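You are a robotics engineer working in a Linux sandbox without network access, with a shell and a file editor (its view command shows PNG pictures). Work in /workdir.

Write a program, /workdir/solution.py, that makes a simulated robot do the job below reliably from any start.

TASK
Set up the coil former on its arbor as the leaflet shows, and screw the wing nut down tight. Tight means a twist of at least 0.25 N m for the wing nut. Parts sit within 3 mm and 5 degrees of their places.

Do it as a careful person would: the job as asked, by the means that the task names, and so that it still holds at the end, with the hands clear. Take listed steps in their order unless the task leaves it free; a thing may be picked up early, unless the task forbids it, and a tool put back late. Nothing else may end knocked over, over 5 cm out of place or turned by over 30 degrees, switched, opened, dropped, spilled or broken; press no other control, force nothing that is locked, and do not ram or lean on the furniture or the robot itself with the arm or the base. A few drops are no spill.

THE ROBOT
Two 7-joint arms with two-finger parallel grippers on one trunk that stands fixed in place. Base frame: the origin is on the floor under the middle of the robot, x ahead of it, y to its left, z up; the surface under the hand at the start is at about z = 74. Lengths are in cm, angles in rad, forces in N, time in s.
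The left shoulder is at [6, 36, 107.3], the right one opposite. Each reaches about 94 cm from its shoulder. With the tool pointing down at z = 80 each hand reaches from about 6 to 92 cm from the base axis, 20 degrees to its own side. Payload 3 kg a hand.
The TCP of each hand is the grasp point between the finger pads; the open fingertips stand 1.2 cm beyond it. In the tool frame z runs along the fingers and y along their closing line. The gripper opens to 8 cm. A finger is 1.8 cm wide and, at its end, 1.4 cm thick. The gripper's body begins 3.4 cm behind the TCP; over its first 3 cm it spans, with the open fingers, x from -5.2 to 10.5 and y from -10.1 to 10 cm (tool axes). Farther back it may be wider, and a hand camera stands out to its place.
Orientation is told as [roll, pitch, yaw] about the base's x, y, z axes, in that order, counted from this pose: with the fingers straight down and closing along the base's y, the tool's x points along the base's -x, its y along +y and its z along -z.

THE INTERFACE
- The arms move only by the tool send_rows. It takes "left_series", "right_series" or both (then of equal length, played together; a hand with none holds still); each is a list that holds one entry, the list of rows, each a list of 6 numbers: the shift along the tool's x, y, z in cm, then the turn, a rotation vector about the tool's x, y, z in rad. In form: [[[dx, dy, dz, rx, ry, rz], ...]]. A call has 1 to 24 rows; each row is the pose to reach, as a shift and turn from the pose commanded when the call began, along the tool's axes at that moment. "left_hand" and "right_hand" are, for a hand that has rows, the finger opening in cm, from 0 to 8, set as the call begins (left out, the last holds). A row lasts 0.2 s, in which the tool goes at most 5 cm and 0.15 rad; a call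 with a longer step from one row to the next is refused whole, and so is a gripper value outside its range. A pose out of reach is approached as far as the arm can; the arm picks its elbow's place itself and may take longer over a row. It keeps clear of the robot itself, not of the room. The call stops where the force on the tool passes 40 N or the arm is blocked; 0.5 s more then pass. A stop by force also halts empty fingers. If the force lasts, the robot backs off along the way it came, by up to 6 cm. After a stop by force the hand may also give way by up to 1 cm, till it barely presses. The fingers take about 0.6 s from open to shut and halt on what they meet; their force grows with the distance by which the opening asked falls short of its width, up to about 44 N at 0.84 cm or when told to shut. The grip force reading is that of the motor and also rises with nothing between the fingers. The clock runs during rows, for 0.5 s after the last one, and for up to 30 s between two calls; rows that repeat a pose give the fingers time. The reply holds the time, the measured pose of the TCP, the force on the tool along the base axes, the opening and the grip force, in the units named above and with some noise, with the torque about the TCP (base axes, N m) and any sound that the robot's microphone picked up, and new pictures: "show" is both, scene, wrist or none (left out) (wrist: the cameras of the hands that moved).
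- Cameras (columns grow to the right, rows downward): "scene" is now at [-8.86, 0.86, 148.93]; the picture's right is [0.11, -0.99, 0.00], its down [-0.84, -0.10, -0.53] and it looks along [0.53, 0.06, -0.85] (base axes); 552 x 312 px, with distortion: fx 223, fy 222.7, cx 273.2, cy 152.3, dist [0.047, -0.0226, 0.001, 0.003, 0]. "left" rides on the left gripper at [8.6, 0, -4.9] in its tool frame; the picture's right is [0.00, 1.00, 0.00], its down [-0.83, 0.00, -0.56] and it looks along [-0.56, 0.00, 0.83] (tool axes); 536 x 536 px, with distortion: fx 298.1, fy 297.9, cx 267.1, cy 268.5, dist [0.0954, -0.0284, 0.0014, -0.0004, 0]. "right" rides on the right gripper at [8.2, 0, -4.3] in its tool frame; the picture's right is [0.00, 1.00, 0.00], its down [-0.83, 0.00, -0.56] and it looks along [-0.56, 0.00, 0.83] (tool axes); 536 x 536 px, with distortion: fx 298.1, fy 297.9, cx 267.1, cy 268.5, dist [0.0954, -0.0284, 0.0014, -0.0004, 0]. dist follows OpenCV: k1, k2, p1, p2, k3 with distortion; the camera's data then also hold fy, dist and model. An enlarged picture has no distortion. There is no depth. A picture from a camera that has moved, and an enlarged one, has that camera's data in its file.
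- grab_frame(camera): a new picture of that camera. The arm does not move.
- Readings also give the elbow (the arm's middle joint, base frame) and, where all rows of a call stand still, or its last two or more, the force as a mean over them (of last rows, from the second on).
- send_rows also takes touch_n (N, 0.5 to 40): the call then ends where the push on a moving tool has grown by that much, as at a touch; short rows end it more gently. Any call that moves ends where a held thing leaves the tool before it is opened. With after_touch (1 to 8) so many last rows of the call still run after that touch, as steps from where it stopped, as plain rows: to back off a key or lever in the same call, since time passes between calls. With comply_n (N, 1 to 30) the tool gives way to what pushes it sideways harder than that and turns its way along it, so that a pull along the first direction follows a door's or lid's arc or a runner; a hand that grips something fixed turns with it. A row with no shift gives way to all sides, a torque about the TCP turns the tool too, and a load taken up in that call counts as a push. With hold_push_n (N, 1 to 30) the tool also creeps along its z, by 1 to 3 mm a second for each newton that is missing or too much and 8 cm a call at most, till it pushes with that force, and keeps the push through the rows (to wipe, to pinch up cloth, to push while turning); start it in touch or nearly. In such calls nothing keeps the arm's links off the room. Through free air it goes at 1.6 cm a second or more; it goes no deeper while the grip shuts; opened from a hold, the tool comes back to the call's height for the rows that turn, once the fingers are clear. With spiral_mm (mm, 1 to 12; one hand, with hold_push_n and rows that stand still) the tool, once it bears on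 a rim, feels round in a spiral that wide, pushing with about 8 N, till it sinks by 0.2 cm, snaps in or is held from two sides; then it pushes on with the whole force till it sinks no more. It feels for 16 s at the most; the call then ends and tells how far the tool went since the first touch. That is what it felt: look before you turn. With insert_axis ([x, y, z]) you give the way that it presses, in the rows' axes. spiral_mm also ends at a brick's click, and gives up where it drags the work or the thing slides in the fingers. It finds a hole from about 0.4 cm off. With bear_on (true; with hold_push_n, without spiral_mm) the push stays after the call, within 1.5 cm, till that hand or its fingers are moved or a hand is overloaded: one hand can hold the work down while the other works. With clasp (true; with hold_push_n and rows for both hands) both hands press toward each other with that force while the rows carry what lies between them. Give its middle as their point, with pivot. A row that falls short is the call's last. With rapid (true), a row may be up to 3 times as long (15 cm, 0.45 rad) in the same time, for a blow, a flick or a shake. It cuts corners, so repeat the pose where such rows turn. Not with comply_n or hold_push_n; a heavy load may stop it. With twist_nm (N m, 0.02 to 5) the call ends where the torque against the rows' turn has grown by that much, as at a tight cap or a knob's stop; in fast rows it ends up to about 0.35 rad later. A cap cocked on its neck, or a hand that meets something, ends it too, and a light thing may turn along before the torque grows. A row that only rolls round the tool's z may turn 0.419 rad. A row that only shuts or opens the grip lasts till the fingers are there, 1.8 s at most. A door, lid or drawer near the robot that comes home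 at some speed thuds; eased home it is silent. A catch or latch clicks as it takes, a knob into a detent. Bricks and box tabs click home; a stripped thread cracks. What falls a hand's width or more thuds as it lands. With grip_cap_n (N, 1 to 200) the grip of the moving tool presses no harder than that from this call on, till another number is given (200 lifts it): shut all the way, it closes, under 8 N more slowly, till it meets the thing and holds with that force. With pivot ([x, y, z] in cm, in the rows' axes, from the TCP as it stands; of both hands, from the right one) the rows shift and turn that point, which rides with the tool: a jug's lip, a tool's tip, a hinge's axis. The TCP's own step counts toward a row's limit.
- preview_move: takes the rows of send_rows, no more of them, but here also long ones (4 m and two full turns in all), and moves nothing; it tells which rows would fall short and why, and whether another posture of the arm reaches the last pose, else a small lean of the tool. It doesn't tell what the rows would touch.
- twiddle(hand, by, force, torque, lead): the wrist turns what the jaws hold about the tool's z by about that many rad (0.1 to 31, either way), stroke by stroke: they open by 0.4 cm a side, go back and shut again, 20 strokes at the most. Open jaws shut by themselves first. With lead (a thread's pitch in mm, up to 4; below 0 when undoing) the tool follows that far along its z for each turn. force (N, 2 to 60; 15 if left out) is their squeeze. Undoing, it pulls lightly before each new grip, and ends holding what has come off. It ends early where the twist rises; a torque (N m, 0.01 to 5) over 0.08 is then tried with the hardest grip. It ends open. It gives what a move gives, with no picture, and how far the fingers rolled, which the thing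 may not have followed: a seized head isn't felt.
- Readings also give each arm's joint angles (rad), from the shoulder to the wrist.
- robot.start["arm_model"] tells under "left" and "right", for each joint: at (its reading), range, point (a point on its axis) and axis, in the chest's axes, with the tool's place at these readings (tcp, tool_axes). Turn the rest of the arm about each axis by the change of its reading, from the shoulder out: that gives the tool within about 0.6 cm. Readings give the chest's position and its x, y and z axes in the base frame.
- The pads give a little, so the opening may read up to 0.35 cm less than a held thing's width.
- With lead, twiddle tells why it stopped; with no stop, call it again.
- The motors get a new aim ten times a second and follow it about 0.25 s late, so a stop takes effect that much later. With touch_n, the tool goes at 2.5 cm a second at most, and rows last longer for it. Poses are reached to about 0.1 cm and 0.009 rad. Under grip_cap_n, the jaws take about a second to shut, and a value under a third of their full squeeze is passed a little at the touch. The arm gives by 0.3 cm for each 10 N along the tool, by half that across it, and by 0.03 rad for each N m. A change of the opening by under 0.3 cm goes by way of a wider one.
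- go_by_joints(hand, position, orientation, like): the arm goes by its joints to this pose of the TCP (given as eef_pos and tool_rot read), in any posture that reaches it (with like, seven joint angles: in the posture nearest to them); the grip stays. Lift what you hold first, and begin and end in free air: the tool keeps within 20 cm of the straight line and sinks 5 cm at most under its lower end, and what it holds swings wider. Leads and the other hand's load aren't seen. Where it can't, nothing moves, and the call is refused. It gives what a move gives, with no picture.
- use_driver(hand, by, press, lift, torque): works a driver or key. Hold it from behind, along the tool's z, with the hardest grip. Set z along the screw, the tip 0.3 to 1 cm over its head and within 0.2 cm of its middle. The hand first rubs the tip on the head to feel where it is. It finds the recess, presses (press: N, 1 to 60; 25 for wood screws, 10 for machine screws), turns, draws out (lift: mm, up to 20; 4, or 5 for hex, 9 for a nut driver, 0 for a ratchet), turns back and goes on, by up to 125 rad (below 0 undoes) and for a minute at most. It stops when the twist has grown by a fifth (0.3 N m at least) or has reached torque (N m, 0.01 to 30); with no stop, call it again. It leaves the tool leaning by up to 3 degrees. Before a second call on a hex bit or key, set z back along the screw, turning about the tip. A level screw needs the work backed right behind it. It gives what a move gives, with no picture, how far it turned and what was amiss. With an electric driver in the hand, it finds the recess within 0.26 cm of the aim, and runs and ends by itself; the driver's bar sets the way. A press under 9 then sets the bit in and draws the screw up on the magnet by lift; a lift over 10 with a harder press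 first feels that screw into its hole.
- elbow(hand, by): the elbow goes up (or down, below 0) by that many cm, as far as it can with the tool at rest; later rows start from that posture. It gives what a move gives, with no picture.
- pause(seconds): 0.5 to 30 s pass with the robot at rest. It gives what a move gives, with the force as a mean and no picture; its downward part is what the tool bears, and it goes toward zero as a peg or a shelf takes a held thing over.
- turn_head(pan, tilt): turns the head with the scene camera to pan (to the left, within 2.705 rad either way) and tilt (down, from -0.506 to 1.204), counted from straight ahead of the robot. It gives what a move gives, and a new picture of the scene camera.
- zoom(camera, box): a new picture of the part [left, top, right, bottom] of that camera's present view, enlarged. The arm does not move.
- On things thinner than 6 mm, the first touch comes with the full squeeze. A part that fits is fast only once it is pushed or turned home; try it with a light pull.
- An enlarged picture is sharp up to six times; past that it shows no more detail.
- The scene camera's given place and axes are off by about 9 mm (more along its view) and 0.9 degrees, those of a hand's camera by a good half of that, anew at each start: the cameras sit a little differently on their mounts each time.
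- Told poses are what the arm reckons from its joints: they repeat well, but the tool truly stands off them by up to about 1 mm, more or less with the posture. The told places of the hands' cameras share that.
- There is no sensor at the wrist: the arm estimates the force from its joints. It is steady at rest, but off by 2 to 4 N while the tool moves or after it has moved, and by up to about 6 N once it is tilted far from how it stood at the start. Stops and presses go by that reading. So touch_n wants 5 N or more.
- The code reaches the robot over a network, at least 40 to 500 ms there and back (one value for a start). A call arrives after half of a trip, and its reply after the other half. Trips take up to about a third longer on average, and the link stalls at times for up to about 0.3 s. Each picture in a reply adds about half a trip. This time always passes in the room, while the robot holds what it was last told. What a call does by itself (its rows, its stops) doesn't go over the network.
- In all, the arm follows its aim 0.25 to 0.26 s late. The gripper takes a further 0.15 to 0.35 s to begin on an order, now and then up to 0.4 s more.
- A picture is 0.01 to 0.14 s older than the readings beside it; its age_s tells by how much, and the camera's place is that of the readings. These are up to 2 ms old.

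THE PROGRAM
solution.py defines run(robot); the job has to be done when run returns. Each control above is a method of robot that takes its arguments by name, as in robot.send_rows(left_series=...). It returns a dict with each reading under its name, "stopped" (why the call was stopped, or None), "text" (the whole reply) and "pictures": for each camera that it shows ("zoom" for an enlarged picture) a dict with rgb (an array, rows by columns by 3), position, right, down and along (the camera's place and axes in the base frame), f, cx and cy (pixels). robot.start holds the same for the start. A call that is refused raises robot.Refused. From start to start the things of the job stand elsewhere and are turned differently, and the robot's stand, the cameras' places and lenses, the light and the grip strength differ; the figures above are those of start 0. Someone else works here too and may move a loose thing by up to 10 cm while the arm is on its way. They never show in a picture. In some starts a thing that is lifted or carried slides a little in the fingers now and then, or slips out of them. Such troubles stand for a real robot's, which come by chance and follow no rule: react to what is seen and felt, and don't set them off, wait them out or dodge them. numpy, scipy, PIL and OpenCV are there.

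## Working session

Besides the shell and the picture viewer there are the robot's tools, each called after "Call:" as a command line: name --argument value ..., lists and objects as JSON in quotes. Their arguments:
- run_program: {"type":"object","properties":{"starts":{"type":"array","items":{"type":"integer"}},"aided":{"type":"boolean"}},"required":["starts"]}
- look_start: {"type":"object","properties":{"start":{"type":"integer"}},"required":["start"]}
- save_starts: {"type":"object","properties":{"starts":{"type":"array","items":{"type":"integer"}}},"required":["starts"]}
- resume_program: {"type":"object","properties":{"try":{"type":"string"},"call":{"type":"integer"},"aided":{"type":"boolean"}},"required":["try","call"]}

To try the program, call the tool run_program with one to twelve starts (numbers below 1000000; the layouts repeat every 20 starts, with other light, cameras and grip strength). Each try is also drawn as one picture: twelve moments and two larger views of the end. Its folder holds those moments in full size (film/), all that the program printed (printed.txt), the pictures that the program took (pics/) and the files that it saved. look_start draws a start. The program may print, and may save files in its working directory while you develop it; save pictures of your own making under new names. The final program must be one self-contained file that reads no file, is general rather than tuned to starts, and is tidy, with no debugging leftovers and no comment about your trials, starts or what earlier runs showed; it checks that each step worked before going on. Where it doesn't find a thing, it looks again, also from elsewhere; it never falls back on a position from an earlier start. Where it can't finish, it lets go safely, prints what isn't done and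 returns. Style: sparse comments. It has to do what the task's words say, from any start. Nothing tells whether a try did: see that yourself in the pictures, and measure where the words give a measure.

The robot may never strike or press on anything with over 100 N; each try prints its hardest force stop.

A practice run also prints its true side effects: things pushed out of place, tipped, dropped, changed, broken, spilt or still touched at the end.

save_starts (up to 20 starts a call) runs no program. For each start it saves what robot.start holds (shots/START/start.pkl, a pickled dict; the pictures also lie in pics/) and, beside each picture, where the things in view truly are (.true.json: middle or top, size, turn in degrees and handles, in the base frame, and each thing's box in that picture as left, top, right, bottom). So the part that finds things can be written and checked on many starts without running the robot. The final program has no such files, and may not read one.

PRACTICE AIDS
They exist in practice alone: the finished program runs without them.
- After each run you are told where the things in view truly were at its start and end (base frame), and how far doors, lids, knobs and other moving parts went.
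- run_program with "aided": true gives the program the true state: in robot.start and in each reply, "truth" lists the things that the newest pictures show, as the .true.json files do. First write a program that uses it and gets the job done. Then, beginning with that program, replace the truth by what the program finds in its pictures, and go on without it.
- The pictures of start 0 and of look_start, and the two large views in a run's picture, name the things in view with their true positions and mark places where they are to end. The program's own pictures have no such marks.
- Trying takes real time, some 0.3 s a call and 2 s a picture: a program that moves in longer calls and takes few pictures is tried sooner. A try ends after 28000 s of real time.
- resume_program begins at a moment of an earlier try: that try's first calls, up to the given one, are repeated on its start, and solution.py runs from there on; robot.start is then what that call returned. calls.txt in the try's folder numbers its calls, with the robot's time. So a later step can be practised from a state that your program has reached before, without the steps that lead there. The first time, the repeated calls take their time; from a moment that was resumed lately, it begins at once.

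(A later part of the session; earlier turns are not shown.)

```bash
cd /workdir && cat src/a_shapes.py src/c_arm.py
```

```text
"""Builds the coil former on its arbor and screws the wing nut down. Lengths in cm, angles in rad."""
import contextlib
import functools
import heapq
import itertools

import cv2
import numpy as np
from scipy.spatial.transform import Rotation

BENCH = 74.0
UP = np.array([0.0, 0.0, 1.0])
DOWN = np.diag([-1.0, 1.0, -1.0])


# ---------------------------------------------------------------- geometry

def spin(*vector):
    return cv2.Rodrigues(np.array(vector, float))[0]


def spin_of(R):
    return cv2.Rodrigues(np.ascontiguousarray(R))[0].ravel()


def frame(place=(0, 0, 0), R=np.eye(3)):
    T = np.eye(4)
    T[:3, :3], T[:3, 3] = R, place
    return T


def level(x, y, z, yaw):
    return frame((x, y, z), spin(0, 0, yaw))


def shifted(T, *by):
    return frame(T[:3, 3] + by, T[:3, :3])


def inv(T):
    return frame(-T[:3, :3].T @ T[:3, 3], T[:3, :3].T)


def put(T, points):
    return points @ T[:3, :3].T + T[:3, 3]


def unit(v):
    return v / np.maximum(np.linalg.norm(v, axis=-1, keepdims=True), 1e-9)


def yaw_of(T):
    return np.arctan2(T[1, 0], T[0, 0])


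def tilt_of(T):
    return np.arccos(np.clip(T[2, 2], -1, 1))


def apart(A, B):
    return np.linalg.norm(A[:2, 3] - B[:2, 3])


def wrap(angle, period=2 * np.pi):
    return (angle + period / 2) % period - period / 2


def along(corners, step):
    """Points and tangents along a closed polygon."""
    ends = np.roll(corners, -1, axis=0)
    points, tangents = [], []
    for a, b in zip(corners, ends):
        length = np.linalg.norm(b - a)
        if length > 1e-3:
            n = max(1, round(length / step))
            points.append(a + np.outer((np.arange(n) + 0.5) / n, b - a))
            tangents.append(np.tile((b - a) / length, (n, 1)))
    return np.vstack(points), np.vstack(tangents)


class Prism:
    """An upright prism over a rounded rectangle, with chamfered ends."""

    def __init__(self, length, width, radius, bottom, top, chamfer=0.0, x=0.0, y=0.0, facets=8):
        self.middle = np.array([x, y])
        self.core = np.array([length, width]) / 2 - radius
        self.radius, self.bottom, self.top = radius, bottom, top
        self.chamfer, self.facets = chamfer, facets

    def aside(self, P):
        x = np.abs(P[..., 0] - self.middle[0]) - self.core[0]
        y = np.abs(P[..., 1] - self.middle[1]) - self.core[1]
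        return np.hypot(np.maximum(x, 0), np.maximum(y, 0)) + np.minimum(np.maximum(x, y), 0) - self.radius

    def distance(self, P):
        side = self.aside(P)
        end = np.maximum(self.bottom - P[..., 2], P[..., 2] - self.top)
        plain = np.hypot(np.maximum(side, 0), np.maximum(end, 0)) + np.minimum(np.maximum(side, end), 0)
        return np.maximum(plain, (side + end + self.chamfer) * 0.707)

    def outline(self, z, grown=0.0):
        corners = []
        for k, signs in enumerate([(1, 1), (-1, 1), (-1, -1), (1, -1)]):
            a = (k + np.linspace(0, 1, self.facets + 1)) * np.pi / 2
            corners.append(self.middle + self.core * signs + (self.radius + grown) * np.c_[np.cos(a), np.sin(a)])
        corners = np.vstack(corners)
        return np.c_[corners, np.full(len(corners), z)]

    def ring(self, z, grown=0.0, step=0.22):
        return along(self.outline(z, grown), step)

    def rims(self, sign):
        c = self.chamfer
        return [self.ring(self.top, -sign * c), self.ring(self.top - c),
                self.ring(self.bottom + c), self.ring(self.bottom, -sign * c)]

    def flanks(self, eye):
        """The two upright lines along which the eye grazes the side."""
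        heights = np.arange(self.bottom + 0.2, self.top - 0.15, 0.2)
        P = self.ring(0)[0][:, :2]
        ahead, rays = unit(self.middle - eye[:2]), unit(P - eye[:2])
        off = ahead[0] * rays[:, 1] - ahead[1] * rays[:, 0]
        return [(np.c_[np.tile(P[k], (len(heights), 1)), heights], np.tile(UP, (len(heights), 1)))
                for k in (off.argmin(), off.argmax())]

    def cloud(self, step):
        heights = np.linspace(self.bottom, self.top, 2 + int((self.top - self.bottom) / step))
        rim = self.ring(0, step=step)[0]
        rim = rim[::max(1, int(len(rim) * step / (8 * self.core.sum() + 13 * self.radius) * 2))]
        lid = np.array([[x, y, self.top] for x in np.arange(-self.core[0], self.core[0] + 0.01, 2 * step)
                        for y in np.arange(-self.core[1], self.core[1] + 0.01, 2 * step)])
        return np.vstack([rim + z * UP for z in heights] + [lid + np.r_[self.middle, 0]])


def disc(diameter, bottom, top, chamfer=0.0, x=0.0, y=0.0):
    return Prism(diameter, diameter, diameter / 2, bottom, top, chamfer, x, y, 8 if diameter > 1.5 else 5)


def box(x0, x1, y0, y1, z0, z1, radius=0.0):
    return Prism(x1 - x0, y1 - y0, radius, z0, z1, 0.0, (x0 + x1) / 2, (y0 + y1) / 2, 2)


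class Wing:
    """One flat wing of the nut."""
    HALF, REACH, TIP = 0.18, 2.5, 1.64

    def __init__(self, sign):
        self.sign = sign
        self.corners = np.array([[0.9, 0.17], [2.0, 0.75], [self.REACH, self.TIP],
                                 [2.34, 2.27], [1.84, 2.39], [0.9, 1.25]])

    def distance(self, P):
        sides = unit(np.roll(self.corners, -1, axis=0) - self.corners)
        gaps = [(self.sign * P[..., 0] - x) * dz - (P[..., 2] - z) * dx
                for (x, z), (dx, dz) in zip(self.corners, sides)]
        return np.maximum(np.max(gaps, axis=0), np.abs(P[..., 1]) - self.HALF)

    def rims(self, sign=1, step=0.12):
        x, z = self.corners.T
        return [along(np.c_[self.sign * x, np.full(6, y), z], step) for y in (-self.HALF, self.HALF)]

    def flanks(self, eye):
        return []

    def cloud(self, step):
        return np.vstack([points for points, _ in self.rims(step=step)])


class Shape:
    """Solids less holes. The origin is in the middle of the underside, x along the length."""

    def __init__(self, name, solids, holes=(), tint=None):
        self.name, self.solids, self.holes, self.tint = name, solids, holes, tint
        self.body = solids[0]
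        self.length, self.width = 2 * (self.body.core + self.body.radius)
        self.height = self.body.top
        self.middle = self.height / 2 * UP
        if tint is not None:
            self.rims = [r for s in solids for r in s.rims(1)] + [r for h in holes for r in h.rims(-1)]
            self.cloud = np.vstack([s.cloud(0.6) for s in solids])

    def distance(self, P):
        return np.min([s.distance(P) for s in self.solids], axis=0)

    def hides(self, P, eye):
        steps = np.r_[0.06, 0.12, np.arange(0.25, 12, 0.3)]
        rays = P[:, None] + unit(eye - P)[:, None] * steps[:, None]
        depth = self.distance(rays)
        for hole in self.holes:
            side = hole.aside(rays)
            end = np.minimum(hole.top - rays[..., 2], rays[..., 2] - hole.bottom)
            depth = np.maximum(depth, np.maximum(-side, (hole.chamfer - side - end) * 0.707))
        return (depth < -0.015).any(axis=1)

    def edges(self, eye):
        """Points and tangents of the edges that an eye (in this shape's frame) sees."""
        lines = self.rims + [line for s in self.solids for line in s.flanks(eye)]
        P, T = (np.vstack(part) for part in zip(*lines))
        seen = ~self.hides(P, eye)
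        return P[seen], T[seen]

    def sketch(self):
        """A few edge points about the middle, their tangents, and which of them show from each of many sides."""
        P, T = (np.vstack(part) for part in zip(*self.rims))
        P, T = (part[np.linspace(0, len(P) - 1, 150).astype(int)] for part in (P, T))
        sides = unit(np.array([way for way in itertools.product(range(-2, 3), repeat=3) if np.abs(way).max() == 2]))
        return P - self.middle, T, sides, np.array([~self.hides(P, self.middle + 25 * side) for side in sides])


def bores(height):
    return [disc(1.06, 0, height, 0.1), disc(0.68, 0, height, 0.1, 2.1), disc(0.68, 0, height, 0.1, -2.1)]


# A tint is log(green / red), log(green / blue) less the bench's, and how far each strays.
GREY, WOOD = (-0.15, -0.12, 0.07, 0.08), (-0.32, 0.22, 0.13, 0.14)
BROWN, BRASS = (-0.62, 0.15, 0.19, 0.25), (-0.28, 0.65, 0.2, 0.4)

FLANGE, PIN_TOP, THREAD_TOP, STUD_TOP = 4.2, 8.9, 10.8, 11.08
THREAD_PITCH = 0.15
REST_TOP = 1.7
LEAFLET_LEAN = 0.52

ARBOR = Shape("arbor", [
    Prism(13, 7, 0.85, 0, 1.07, 0.14, facets=4), disc(3, 1.07, 3.5),
    Prism(6.4, 3, 1.35, 3.5, FLANGE, 0.04, facets=4),
    disc(0.98, FLANGE, THREAD_TOP), disc(0.79, THREAD_TOP, STUD_TOP),
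    *[disc(0.6, FLANGE - 0.2, PIN_TOP, 0.12, x) for x in (-2.1, 2.1)],
    *[disc(1.0, 0.95, 1.47, 0.08, x, y) for x in (-5.2, 5.2) for y in (-2.2, 2.2)]], tint=GREY)
CHEEK = Shape("cheek", [Prism(11, 5.4, 2.2, 0, 0.5, 0.05, facets=4)],
              bores(0.5) + [Prism(0.9, 0.38, 0.0, 0, 0.5, 0.1, x, facets=1) for x in (-4.65, 4.65)], BROWN)
LARGE = Shape("large block", [Prism(8.8, 3.8, 1.8, 0, 1.6, 0.06, facets=6)], bores(1.6), WOOD)
SMALL = Shape("small block", [Prism(6.6, 2.8, 1.33, 0, 1.6, 0.06, facets=6)], bores(1.6), WOOD)
COLLAR = Shape("collar", [disc(3.8, 0, 1.0, 0.08)], [disc(1.06, 0, 1.0, 0.1)], GREY)
NUT = Shape("wing nut", [disc(2.0, 0, 1.2, 0.05), Wing(1), Wing(-1)], [disc(1.04, 0, 1.2, 0.07)], BRASS)
REST = Shape("rest of one cheek", [box(-4.8, 4.8, -4.4, 4.4, 0, 0.7), box(-3.35, -2.35, -4.4, 4.4, 0.7, REST_TOP),
                                   box(2.35, 3.35, -4.4, 4.4, 0.7, REST_TOP)], tint=WOOD)

LEAFLET_ORDER = [CHEEK, LARGE, CHEEK, SMALL, CHEEK, COLLAR, NUT]
SEATS = FLANGE + np.cumsum([0] + [part.height for part in LEAFLET_ORDER[:-1]])


# ---------------------------------------------------------------- arms

PALM = [box(-2, 2, -9.6, 9.6, -4.4, -3.4), box(-2.6, 2.6, -10.1, 10.1, -7, -4.4),
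        box(-3.2, 3.2, -10.4, 10.4, -10.5, -7), box(-5.4, -3.2, -1.5, 1.5, -8.7, -4.2),
        box(2.5, 8, -0.6, 0.6, -10.5, -7), disc(9.2, -16, -10.5), box(-7.5, 0, -7.5, 0, -16, -10.5, 2.5),
        disc(12, -31, -16)]
FINGERTIP, PALM_GAP = 1.2, 3.15
AT_EASE = [-0.46, -0.76, 0.0, 2.62, 0.0, 1.28, -0.46]


def fingers(opening):
    w = opening / 2
    steps = [(0.9, 1.4, -0.8, FINGERTIP), (1.0, 1.9, -1.6, -0.8), (1.05, 2.5, -3.6, -1.6)]
    return [box(-x, x, *sorted((s * w, s * (w + thick))), z0, z1) for s in (1, -1) for x, thick, z0, z1 in steps]


def corners(solids):
    return np.vstack([solid.outline(z) for solid in solids for z in (solid.bottom, solid.top)])


@functools.lru_cache(maxsize=None)
def hand(opening, x, z):
    """The solids of a hand whose camera is at x and z, the corners of its body and those of its fingers."""
    body = PALM + [box(x - 1.7, x + 2.4, -1.7, 1.7, z - 4, z + 0.4)]
    return body + fingers(opening), corners(body), corners(fingers(opening))


def tool(place, yaw, pitch=0.0, roll=0.0):
    return frame(place, spin(0, 0, yaw) @ spin(0, pitch, 0) @ spin(roll, 0, 0) @ DOWN)


class Trouble(Exception):
    """A step that did not work out."""


class Arm:
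    """One arm with its camera. Its pose is kept in step with the place that the camera's pictures tell."""

    def __init__(self, robot, side):
        self.robot, self.side = robot, side
        self.sign = 1 if side == "left" else -1
        self.shoulder = np.array([6.0, 36.0 * self.sign, 107.3])
        self.note(robot.start)
        self.lens = View(robot.start["pictures"][side])
        self.mount = inv(self.reading) @ self.lens.told
        self.fix, self.offset = np.zeros(6), np.zeros(3)
        self.arbor = self.bench = None
        self.parked = False

    def note(self, reply):
        def read(name):
            return np.array(reply[f"{self.side}_{name}"], float)

        self.reading = tool(read("eef_pos"), *read("tool_rot")[::-1])
        self.torque, self.opening = read("ft_torque"), float(read("grip_width"))
        self.wound = abs(read("joint angles")[2]) > 1.2

    @property
    def pose(self):
        return shifted(self.reading, *self.offset)

    @property
    def camera(self):
        return self.mount @ frame(self.fix[:3], spin(*self.fix[3:]))

    def refit_mount(self, readings, views):
        """Parts the camera's told place on the hand from the offset that stays with the room."""
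        A = np.vstack([np.c_[T[:3, :3], np.eye(3)] for T in readings] + [np.c_[np.zeros((3, 3)), 0.2 * np.eye(3)]])
        b = np.concatenate([view.told[:3, 3] - T[:3, 3] for T, view in zip(readings, views)] + [np.zeros(3)])
        self.mount[:3, 3], self.offset = np.linalg.lstsq(A, b, rcond=None)[0].reshape(2, 3)

    def midway(self, place):
        """The yaw at which the last joint is in the middle of its range."""
        x, y, _ = place - self.shoulder
        return np.arctan2(y, x) - self.sign * np.pi / 4

    def angles(self, T):
        R = T[:3, :3] @ DOWN
        middle = self.midway(T[:3, 3])
        return np.array([middle + wrap(yaw_of(R) - middle), -np.arcsin(R[2, 0]), np.arctan2(R[2, 1], R[2, 2])])

    def strain(self, T):
        """Under 1 where a pose is within the reach of the arm and the turn of its wrist."""
        wrist = T[:3, 3] - 20.7 * T[:3, 2] - self.shoulder
        out = np.hypot(np.linalg.norm(wrist[:2]) - 8.8, wrist[2])
        return max(abs(self.angles(T)[0] - self.midway(T[:3, 3])) / 2.65, (out / 70.5) ** 3, 22 / out)

    def rows(self, poses):
        steps = [inv(self.pose) @ T for T in poses]
        return [[float(v) for v in (*T[:3, 3], *spin_of(T[:3, :3]))] for T in steps]

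    def send(self, rows, opening=None, **options):
        """Runs rows. Gives why they were stopped, or None."""
        if opening is not None:
            options[self.side + "_hand"] = float(opening)
        reply = self.robot.send_rows(**{self.side + "_series": [rows]}, **options)
        self.note(reply)
        self.parked = False
        return reply["stopped"]

    def line(self, start, goal, step, turn=0.13):
        a, b = self.angles(start), self.angles(goal)
        shift = goal[:3, 3] - start[:3, 3]
        n = int(max(np.linalg.norm(shift) / step, np.linalg.norm(b - a) / turn)) + 1
        return [tool(start[:3, 3] + shift * k / n, *(a + (b - a) * k / n)) for k in range(1, n + 1)]

    def follow(self, poses, opening=None, **options):
        for k in range(0, len(poses), 22):
            rows = self.rows(poses[k:k + 22])
            stopped = self.send(rows + rows[-1:], opening, **options)
            if stopped:
                return stopped

    def go(self, goal, step=4.0, opening=None, **options):
        return self.follow(self.line(self.pose, goal, step), opening, **options)

    def twist(self, angle, step, pitch=0.0, **options):
        """Turns clockwise as seen from above, sinking as a thread of that pitch would."""
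        angles = np.linspace(0, angle, min(24, int(abs(angle) / step) + 1) + 1)[1:]
        return self.send([[0.0, 0.0, float(pitch * a / (2 * np.pi)), 0.0, 0.0, float(a)] for a in angles], **options)

    def line_up(self, goal):
        """The aim moves in steps of about a millimetre: asks again till the nearest one is taken."""
        for _ in range(5):
            miss = inv(self.pose) @ goal
            shift, turn = miss[:3, 3], spin_of(miss[:3, :3])
            shift, turn = shift * (np.abs(shift) > (0.055, 0.055, 0.15)), turn * (np.abs(turn) > 0.008)
            if not shift.any() and not turn.any():
                return
            self.go(self.pose @ frame(shift, spin(*turn)), 0.5)

    def lift(self, by, step=3.0, **options):
        return self.go(shifted(self.pose, 0, 0, by), step, **options)

    def rise(self, height, step=3.0):
        return self.lift(height - self.pose[2, 3], step) if self.pose[2, 3] < height - 0.3 else None

    def arrive(self, goal, stopped):
        miss = inv(goal) @ self.pose
        if stopped or np.linalg.norm(miss[:3, 3]) > 1.0 or np.linalg.norm(spin_of(miss[:3, :3])) > 0.08:
            raise Trouble(f"the {self.side} hand did not get to its place ({stopped or 'out of reach'})")

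    def travel(self, goal, over, opening=None):
        """Goes to a pose in free air, crossing no lower than `over`."""
        above = shifted(goal, 0, 0, max(0.0, over - goal[2, 3]))
        stopped = self.rise(over) or self.go(above, opening=opening)
        if not stopped and above[2, 3] > goal[2, 3] + 0.1:
            stopped = self.go(goal, 2.5)
        self.arrive(goal, stopped)

    def reaches(self, *poses):
        """Asks the robot whether it can go through these poses."""
        chain = [self.pose, *poses]
        path = [T for a, b in zip(chain, chain[1:]) for T in self.line(a, b, 40, 1.2)]
        try:
            return "fall short" not in self.robot.preview_move(**{self.side + "_series": [self.rows(path)]})["text"]
        except self.robot.Refused:
            return True

    def grip(self, opening, cap=200, rows=4):
        self.send([[0.0] * 6] * rows, opening, grip_cap_n=cap)
        return self.opening

    def mean_twist(self):
        twists = []
        for _ in range(3):
            self.note(self.robot.pause(seconds=0.5))
            twists.append(self.torque[2])
        return np.mean(twists)

    def park(self):
        """Draws the hand aside, and unwinds an arm whose shoulder has wound itself up."""
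        if not self.parked:
            place = [35.0, 50.0 * self.sign, BENCH + 38]
            self.rise(BENCH + 37)
            self.go(tool(place, 0))
            if self.wound and self.pose[2, 3] > BENCH + 33:
                with contextlib.suppress(self.robot.Refused):
                    self.note(self.robot.go_by_joints(hand=self.side, position=place, orientation=[0, 0, 0], like=AT_EASE))
            self.parked = True

    def viewpoint(self, point, distance, yaw, pitch):
        """The pose from which the hand camera looks straight at a point."""
        R = tool((0, 0, 0), yaw, pitch)[:3, :3]
        return frame(point - R @ (self.camera[:3, 3] + distance * self.camera[:3, 2]), R)

    def view(self, picture, blinds=(), bench=None):
        view = View(picture, self.fix, blinds, bench)
        self.bench = view.bench
        self.offset = (view.told @ inv(self.mount))[:3, 3] - self.reading[:3, 3]
        view.blinds.append((Shape("fingers", fingers(self.opening)), self.pose))
        return view

    def snap(self):
        return self.view(self.robot.grab_frame(camera=self.side)["pictures"][self.side])

    def zoom(self, points, margin=1.0, blinds=()):
        """An enlarged picture that holds these points."""
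        self.lens.told = self.pose @ self.mount
        self.lens.mount(self.fix)
        pixels = self.lens.project(points)
        low, high, size = pixels.min(axis=0), pixels.max(axis=0), self.lens.size[0]
        half = np.clip((high - low).max() / 2 + margin * self.lens.scale(points.mean(axis=0)), size / 10, size / 2)
        middle = np.clip((low + high) / 2, half, size - half)
        reply = self.robot.zoom(camera=self.side, box=[float(v) for v in (*(middle - half), *(middle + half))])
        return self.view(reply["pictures"]["zoom"], blinds, self.bench)
```

```bash
cd /workdir && cat src/d_job.py
```

```text
# ---------------------------------------------------------------- parts and grasps

OVER = BENCH + 15.5
SEEN = 0.45
TIGHT = 0.6
SLIDE = 22
PATIENCE = 16

# How far a fit may stray along and about a part's axes.
LYING, ASKEW, ANY_WAY = (1, 1, 0, 0, 0, 0.3), (0.2, 0.2, 0.05, 0.02, 0.02, 0.05), (1, 1, 1, 0.3, 0.3, 0.3)
IN_HAND, ON_STUD = (0.7, 0.15, 0.4, 0.03, 0.15, 0.05), (0.06, 0.06, 0.4, 0.04, 0.04, 0.2)
ANY_YAW = np.arange(0, np.pi, np.pi / 26)

# The hand's pitch over the bench is bounded by its camera one way and by its wrist the other.
PITCHES = (-0.45, 0.9)


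class Part:
    """A thing with its pose. It is askew unless it lies flat on the bench or on the cheek rest."""

    def __init__(self, shape, pose, askew=False):
        self.shape, self.pose, self.askew = shape, pose, askew

    @property
    def points(self):
        return put(self.pose, self.shape.cloud)

    @property
    def middle(self):
        return put(self.pose, self.shape.middle)

    def gap(self, points):
        return self.shape.distance(put(inv(self.pose), points)).min(initial=9)


class Grasp:
    """`approach` is the open hand in the part's frame, `held` the part in the hand once the fingers have centred it.

    The fingertips reach `cover` past the point that they close on. Without a pitch the hand leans with the part.
    """

    def __init__(self, part, turn, across, cover, shift, aside, pitch):
        shape = part.shape
        height = Wing.TIP if across and shape is NUT else shape.height / 2
        grip = level(0, 0, height, turn + across * np.pi / 2) @ frame((shift, 0, 0))
        up = (part.pose @ grip)[2, :3]
        self.upright = pitch is None and not across
        self.roll = 0.0
        if pitch is None:
            pitch = 0.0
        else:
            self.roll = np.arcsin(np.clip(up[1], -1, 1))
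            grip = grip @ frame(R=spin(0, np.arctan2(up[0], up[2]), 0) @ spin(-self.roll, 0, 0))
        hold = grip @ tool((0, 0, FINGERTIP - cover + 0.5 * abs(pitch)), 0, pitch)
        self.approach, self.held = hold @ frame((0, aside, 0)), inv(hold)
        self.lead_in = grip[:3, 2]
        self.span = (2 * Wing.REACH if shape is NUT else shape.length) if across else shape.width
        skew = abs(np.sin(turn)) * (shape is NUT)
        self.opening = min(8.0, self.span + 1.4 + 2 * abs(aside) + 4 * skew)
        self.cost = (0.5 * abs(aside) + 0.3 * abs(shift) + 2 * abs(pitch) + 0.6 * across + skew - cover
                     + 3 * abs(self.roll) + 6 * abs(righting(shape, self.held)[1]))


def righting(shape, held):
    """The hand's pitch that sets a held part down best, and the tilt that the part is left with."""
    ideal = wrap(np.arctan2(held[0, 2], -held[2, 2]), 2 * np.pi if shape is NUT else np.pi)
    pitch = np.clip(ideal, *PITCHES)
    return pitch, ideal - pitch


def grasps(part, upright):
    shape = part.shape
    covers = {CHEEK: (0.65, 0.15), LARGE: (0.2,), SMALL: (0.4,), COLLAR: (0.35,), NUT: (0.45,)}[shape]
    turns = {COLLAR: np.arange(0, 3, np.pi / 12), NUT: (0, 0.3, -0.3, 0.6, -0.6)}.get(shape, (0,))
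    shifts = {CHEEK: (1, 2.5, 3.3), LARGE: (1, 2, 2.6), SMALL: (1, 2)}.get(shape, (0.55,))[:-1 if upright else None]
    aside = {CHEEK: 0.6, LARGE: 1.2}.get(shape, 1.6)
    pitches = [None] + ([] if upright else [0.22, -0.22, 0.42, -0.42, 0.62, 0.82] + [0.0] * part.askew)
    for flip, pitch in itertools.product((0, np.pi), pitches):
        ways = [(turn, False, cover, shift, side) for turn, cover, shift, side
                in itertools.product(turns, covers, (0, *shifts, *np.negative(shifts)), (0, aside, -aside))
                if not (shape is NUT and turn and side)]
        if not upright:
            ways += [(0, True, cover, 0, 0) for cover in {SMALL: (0.4,), NUT: (0.9, 0.7, 0.48)}.get(shape, ())]
        for turn, *way in ways:
            grasp = Grasp(part, flip + turn, *way, pitch)
            if abs(grasp.roll) < 0.8 and (part.pose @ grasp.approach)[2, 2] < (-0.8 if upright else -0.62):
                yield grasp


# ---------------------------------------------------------------- the workplace

class Workplace:
    """What is known of the bench, and the ways to look at it."""

    def __init__(self, robot):
        self.robot = robot
        self.left, self.right = self.arms = Arm(robot, "left"), Arm(robot, "right")
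        self.arm = self.right
        self.arbor = self.foot = self.overview = self.stage = self.load = None
        self.loose, self.rests = [], []
        self.built = self.setbacks = 0
        self.chance = np.random.default_rng(0)

    def use(self, arm):
        for other in self.arms:
            if other is not arm or other.wound:
                other.park()
        self.arm = arm
        if self.arbor is not None:
            if arm.arbor is None:
                self.calibrate()
            self.arbor = arm.arbor

    def able(self, arm, *poses):
        self.use(arm)
        return arm.reaches(*poses)

    def stack(self, count):
        seated = zip(LEAFLET_ORDER[:count], SEATS)
        return [Part(ARBOR, self.arbor)] + [Part(shape, shifted(self.arbor, 0, 0, seat)) for shape, seat in seated]

    def things(self, step, but=None):
        """Everything but one part, as it will stand at this step."""
        loose = [part for part in self.loose if part is not but and part.shape in LEAFLET_ORDER[step:]]
        return self.stack(step) + self.rests + loose

    def obstacles(self, step, but=None):
        return np.vstack([thing.points for thing in self.things(step, but)])

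    def blinds(self, things):
        return [(thing.shape, thing.pose) for thing in things]

    def height(self, T):
        return T[2, 3] - self.arbor[2, 3]

    def stack_top(self):
        return self.arbor[:3, 3] + (SEATS[self.built] + STUD_TOP) / 2 * UP

    def lying(self, shape):
        return [part for part in self.loose if part.shape is shape]

    def missing(self):
        wanted = LEAFLET_ORDER[self.built:]
        return [shape for shape in dict.fromkeys(wanted) if len(self.lying(shape)) < wanted.count(shape)]

    def before_leaflet(self, points):
        _, y, z = put(inv(self.foot), points).T
        return (z * np.sin(LEAFLET_LEAN) - y * np.cos(LEAFLET_LEAN)).min()

    def room(self, arm, T, opening, points):
        """The least gap between the hand and the points, the leaflet or the bench; or any gap under 0.1."""
        solids, hull, tips = hand(round(opening, 1), *arm.camera[[0, 2], 3].round(1))
        hull, tips = put(T, hull), put(T, tips)
        lowest = tips[:, 2].min()
        gap = min(self.before_leaflet(np.vstack([hull, tips])), hull[:, 2].min() - BENCH, 1 + 5 * (lowest - self.arbor[2, 3]))
        if gap > 0.1:
            P = put(inv(T), points[points[:, 2] > lowest - 0.08])
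            P = P[np.hypot(P[:, 0], P[:, 1]) < 13.5]
            for solid in solids:
                gap = min(gap, solid.distance(P).min(initial=9)) if gap > 0.1 else gap
        return gap

    def on_stage(self, points):
        """Whether only bare bench and the things of this job were at these places to begin with."""
        return sample(self.stage, self.overview.project(points))

    def find_arbor(self):
        scene = self.robot.start["pictures"]["scene"]
        aim = scene["position"] + scene["along"] * (BENCH - scene["position"][2]) / scene["along"][2]
        for arm in self.arms:
            arm.rise(BENCH + 37)
        for arm, dx, dy in [(self.right, 4, -5), (self.left, 4, 15), (self.right, 15, -20), (self.right, -10, -10)]:
            self.use(arm)
            arm.travel(tool([min(aim[0] + dx, 62), aim[1] + dy, BENCH + 34], 0, 0.45), BENCH + 34)
            view = arm.snap()
            for T, _ in proposals(view, ARBOR, view.eye + (3, 0, 0), 36, BENCH, 2):
                T = T @ level(0, 0, 0, np.pi * (T[:2, 1] @ T[:2, 3] < 0))
                T, support = sighting(arm.zoom(put(T, ARBOR.cloud), 2), T)
                if support > SEEN:
                    self.arbor = level(*T[:2, 3], BENCH, yaw_of(T))
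                    return self.use(arm)
        raise Trouble("the arbor was not found")

    def calibrate(self):
        arm, middle = self.arm, self.arbor[:3, 3] + 4.5 * UP
        views, sightings, readings = [], [], []
        for turn, pitch in [(-1.5, 0.45), (-0.5, 0.0), (0.5, 0.5), (1.5, 0.0), (1.0, 0.3), (-1.0, 0.15), (0.0, 0.3)]:
            pose = arm.viewpoint(middle, 23, arm.midway(middle) + arm.sign * turn, pitch)
            if arm.strain(pose) > 1 or not arm.reaches(pose):
                continue
            arm.travel(pose, OVER + 2)
            if arm.bench is None:
                arm.snap()
            view = arm.zoom(put(self.arbor, ARBOR.cloud), 1.8)
            T, support = sighting(view, self.arbor)
            if support > SEEN:
                views, sightings, readings = views + [view], sightings + [T], readings + [arm.reading]
            if len(views) >= 4:
                arbor, fix, support = calibrate(views, sightings, self.arbor)
                if support > SEEN:
                    arm.arbor, arm.fix = arbor, fix
                    return arm.refit_mount(readings, views)
        raise Trouble(f"the {arm.side} camera could not make out the arbor")

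    def overviews(self):
        """Pictures of the bench from above, each with the point under it, for as long as a part is missing."""
        for x, y in [(0, -5), (14, -8), (-14, -8), (0, -16), (0, 3)]:
            dx, dy, turn = self.chance.uniform(-1, 1, 3) * (4, 4, 0.7) * (self.setbacks > 2)
            middle = put(self.arbor, np.array([x + dx, y + dy, 0]))
            for arm in sorted(self.arms, key=lambda arm: arm is not self.arm):
                pose = arm.viewpoint(middle, 42, yaw_of(self.arbor) + np.pi / 2 + turn, 0.5)
                if self.missing() and arm.strain(pose) < 1 and self.able(arm, pose):
                    arm.travel(pose, OVER)
                    yield arm.snap(), middle
                    break

    def take_stock(self):
        """Finds the leaflet and the parts as they are laid out, and notes what else stands on the bench."""
        self.loose, self.foot = [], None
        for view, middle in self.overviews():
            if self.foot is None:
                self.overview, self.foot = view, leaflet_foot(view, self.arbor)
            for shape in self.missing() if self.foot is not None else ():
                self.spot(view, middle, shape)
        if self.foot is None:
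            raise Trouble("the leaflet was not found")
        self.rests = [Part(REST, shifted(part.pose, 0, 0, -REST_TOP))
                      for part in self.lying(CHEEK) if self.height(part.pose) > 1]
        own = [silhouette(self.overview, thing.shape, thing.pose, 1.0) for thing in self.things(0)]
        self.stage = cv2.medianBlur(np.uint8(bare(self.overview, 0.15) | np.any(own, axis=0)), 7)

    def spot(self, view, middle, shape):
        height = middle[2] + REST_TOP * (shape is CHEEK)
        for T, _ in proposals(view, shape, middle, 34, height, LEAFLET_ORDER.count(shape) + 3):
            taken = [self.arbor] + [part.pose for part in self.loose]
            in_front = self.before_leaflet(T[None, :3, 3]) > 1
            if shape in self.missing() and in_front and all(apart(T, S) > 2.5 for S in taken):
                guesses = [T @ level(0, 0, 0, yaw) for yaw in (ANY_YAW[::2] if shape is NUT else [0])]
                if shape is CHEEK:
                    ray = T[:3, 3] - view.eye
                    guesses.append(shifted(T, *(-REST_TOP * ray / ray[2])))
                T, support = best_fit(self.close_up(Part(shape, T), 1.5), shape, guesses, 1.0, LYING)
                if support > SEEN:
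                    self.loose.append(Part(shape, T))

    def close_up(self, part, margin):
        return self.arm.zoom(part.points, margin, self.blinds(self.stack(self.built)))

    def confirm(self, part, reach):
        """Measures a part's place anew. One that is not there is given up as missing."""
        view = self.close_up(part, reach + 0.5)
        T, support = best_fit(view, part.shape, [part.pose], reach, ASKEW if part.askew else LYING)
        if support < SEEN - 0.1 * part.askew or apart(T, part.pose) > 1.5 * reach:
            self.loose.remove(part)
            return False
        part.pose = T
        return True

    def search(self):
        """Finds the missing parts, however they lie."""
        tried = []
        for view, middle in self.overviews():
            if not tried:
                for part in [part for part in self.loose if view.holds(view.project(part.points)).all()]:
                    self.confirm(part, 0.6)
                green = bare(view, 0.1)
                self.rests = [rest for rest in self.rests if sample(green, view.project(rest.points[None])).mean() < 0.6]
            for shape in self.missing():
                view.blinds += self.blinds(self.things(self.built))
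                for point in self.strays(view, middle, shape):
                    fresh = all(other is not shape or np.linalg.norm(point - there) > 1.5 for other, there in tried)
                    if shape in self.missing() and fresh:
                        tried.append((shape, point))
                        self.examine(shape, point)
        for shape in self.missing():
            raise Trouble(f"the {shape.name} was not found")

    def strays(self, view, middle, shape):
        """Points where an overview shows this shape's tint and no known thing; lastly the top of the stack."""
        P = from_above(view, middle, 36, BENCH + 1.5, 0.25)[2]
        near = put(inv(self.arbor), P)
        prior = self.on_stage(P) / (1 + (np.linalg.norm(near, axis=2) / 30) ** 2)
        P[CHEEK.body.aside(near) < 0, 2] = self.stack_top()[2]
        tinted = cv2.GaussianBlur(sample(unexplained(view, shape), view.project(P)) * prior, (0, 0), 1.2 * shape.width)
        for _ in range(2 + len(LEAFLET_ORDER[self.built:]) // 3):
            k = np.unravel_index(tinted.argmax(), tinted.shape)
            if tinted[k] > 0.05:
                yield P[k]
            tinted[np.linalg.norm(P - P[k], axis=2) < 1.5 + shape.length / 2] = 0
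        yield self.stack_top()

    def look_round(self, point, size):
        """Pictures of a point from up to three sides, none of them across the arbor."""
        x, y, _ = point - self.arbor[:3, 3]
        inward = np.arctan2(-y, -x) if np.hypot(x, y) > 3 else yaw_of(self.arbor) + np.pi / 2
        box = point + np.array(list(itertools.product((-size, size), repeat=3))) * (0.7, 0.7, 0.3)
        points = self.obstacles(self.built)
        for arm in sorted(self.arms, key=lambda arm: arm.strain(tool(point + 15 * UP, arm.midway(point))) > 0.8
                          or 0.5 * (arm is not self.arm)):
            self.use(arm)
            poses = [arm.viewpoint(point, 27, inward + turn, 0.05) for turn in (1.5, -1.5, 0, 0.8, -0.8, 2.3, -2.3)]
            poses = (T for T in poses if arm.strain(T) < 0.97 and self.room(arm, T, 8, points) > 1.5 and arm.reaches(T))
            poses = sorted(itertools.islice(poses, 3), key=lambda T: arm.angles(T)[0])
            if len(poses) > 1:
                for T in poses:
                    arm.travel(T, OVER + 2, 8)
                    yield arm.zoom(box, 0, self.blinds(self.things(self.built)))
                return

    def examine(self, shape, point, guesses=()):
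        """Looks for a part at a point from several sides, and takes note of it. Tells whether it is there."""
        views = list(self.look_round(point, shape.length / 2 + 3))
        if not views:
            return False
        core, things = shape.body.ring(shape.height / 2, -0.25)[0], self.things(self.built)

        def possible(T):
            return (min(thing.gap(put(T, core)) for thing in things) > -0.15 and self.before_leaflet(put(T, core)) > -0.5
                    and sum(view.edges(shape, T)[2] for view in views) > 0.7)

        poses = [*guesses, *itertools.islice(filter(possible, hunt(views, shape, point, self.chance)), 5)]
        found = [fit(views, shape, T, ANY_WAY) for T in poses]
        T, support = max((entry for entry in found if possible(entry[0])), key=lambda entry: entry[1], default=(None, 0))
        if support > SEEN:
            self.take_note(shape, T)
        return support > SEEN

    def take_note(self, shape, T):
        if T[2, 2] < 0 and shape is not NUT:
            T = T @ frame(2 * shape.middle, spin(np.pi, 0, 0))
        floor = REST_TOP * (self.height(T) > 1)
        if self.seated(shape, T, 0.3):
            self.built += 1
        elif tilt_of(T) < 0.1 - shape.length / 200 and abs(self.height(T) - floor) < 0.25:
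            self.loose.append(Part(shape, level(*T[:2, 3], self.arbor[2, 3] + floor, yaw_of(T))))
        else:
            self.loose.append(Part(shape, T, True))

    def seated(self, shape, T, slack):
        in_line = shape is COLLAR or abs(wrap(yaw_of(T) - yaw_of(self.arbor), np.pi)) < 0.1
        return (shape is LEAFLET_ORDER[self.built] and shape is not NUT and in_line and apart(T, self.arbor) < 0.3
                and abs(self.height(T) - SEATS[self.built]) < slack and tilt_of(T) < 0.07)

    def on_stud(self, height, yaws):
        """Looks, from where the hand is, for the part of this step on the stud. Gives its pose or None."""
        shape = LEAFLET_ORDER[self.built]
        guesses = [self.arbor @ level(0, 0, height, yaw) for yaw in yaws]
        view = self.arm.zoom(np.vstack([put(T, shape.cloud) for T in guesses]), 1.0, [(ARBOR, self.arbor)])
        T, support = best_fit(view, shape, guesses, 0.1, ON_STUD)
        return T if support > SEEN else None

    def in_hand(self):
        """Measures anew how the load sits in the fingers."""
        shape, T = self.load.shape, self.arm.pose @ self.load.pose
        view = self.arm.zoom(put(T, shape.cloud), 0.8)
        found = [best_fit(view, shape, [T], 0.1, IN_HAND)]
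        if found[0][1] < 0.72:
            yaws = np.arange(-0.6, 0.61, 0.15) if shape is NUT else [0]
            guesses = [self.arm.pose @ frame(R=spin(0, tilt, 0) @ spin(0, 0, yaw)) @ self.load.pose
                       for tilt in np.arange(-0.4, 0.41, 0.1) for yaw in yaws]
            found.append(best_fit(view, shape, guesses, 1.2, IN_HAND))
        T, support = max(found, key=lambda entry: entry[1])
        if support < SEEN:
            raise Trouble(f"the {shape.name} does not sit in the fingers as it should")
        self.load.pose = inv(self.arm.pose) @ T
```

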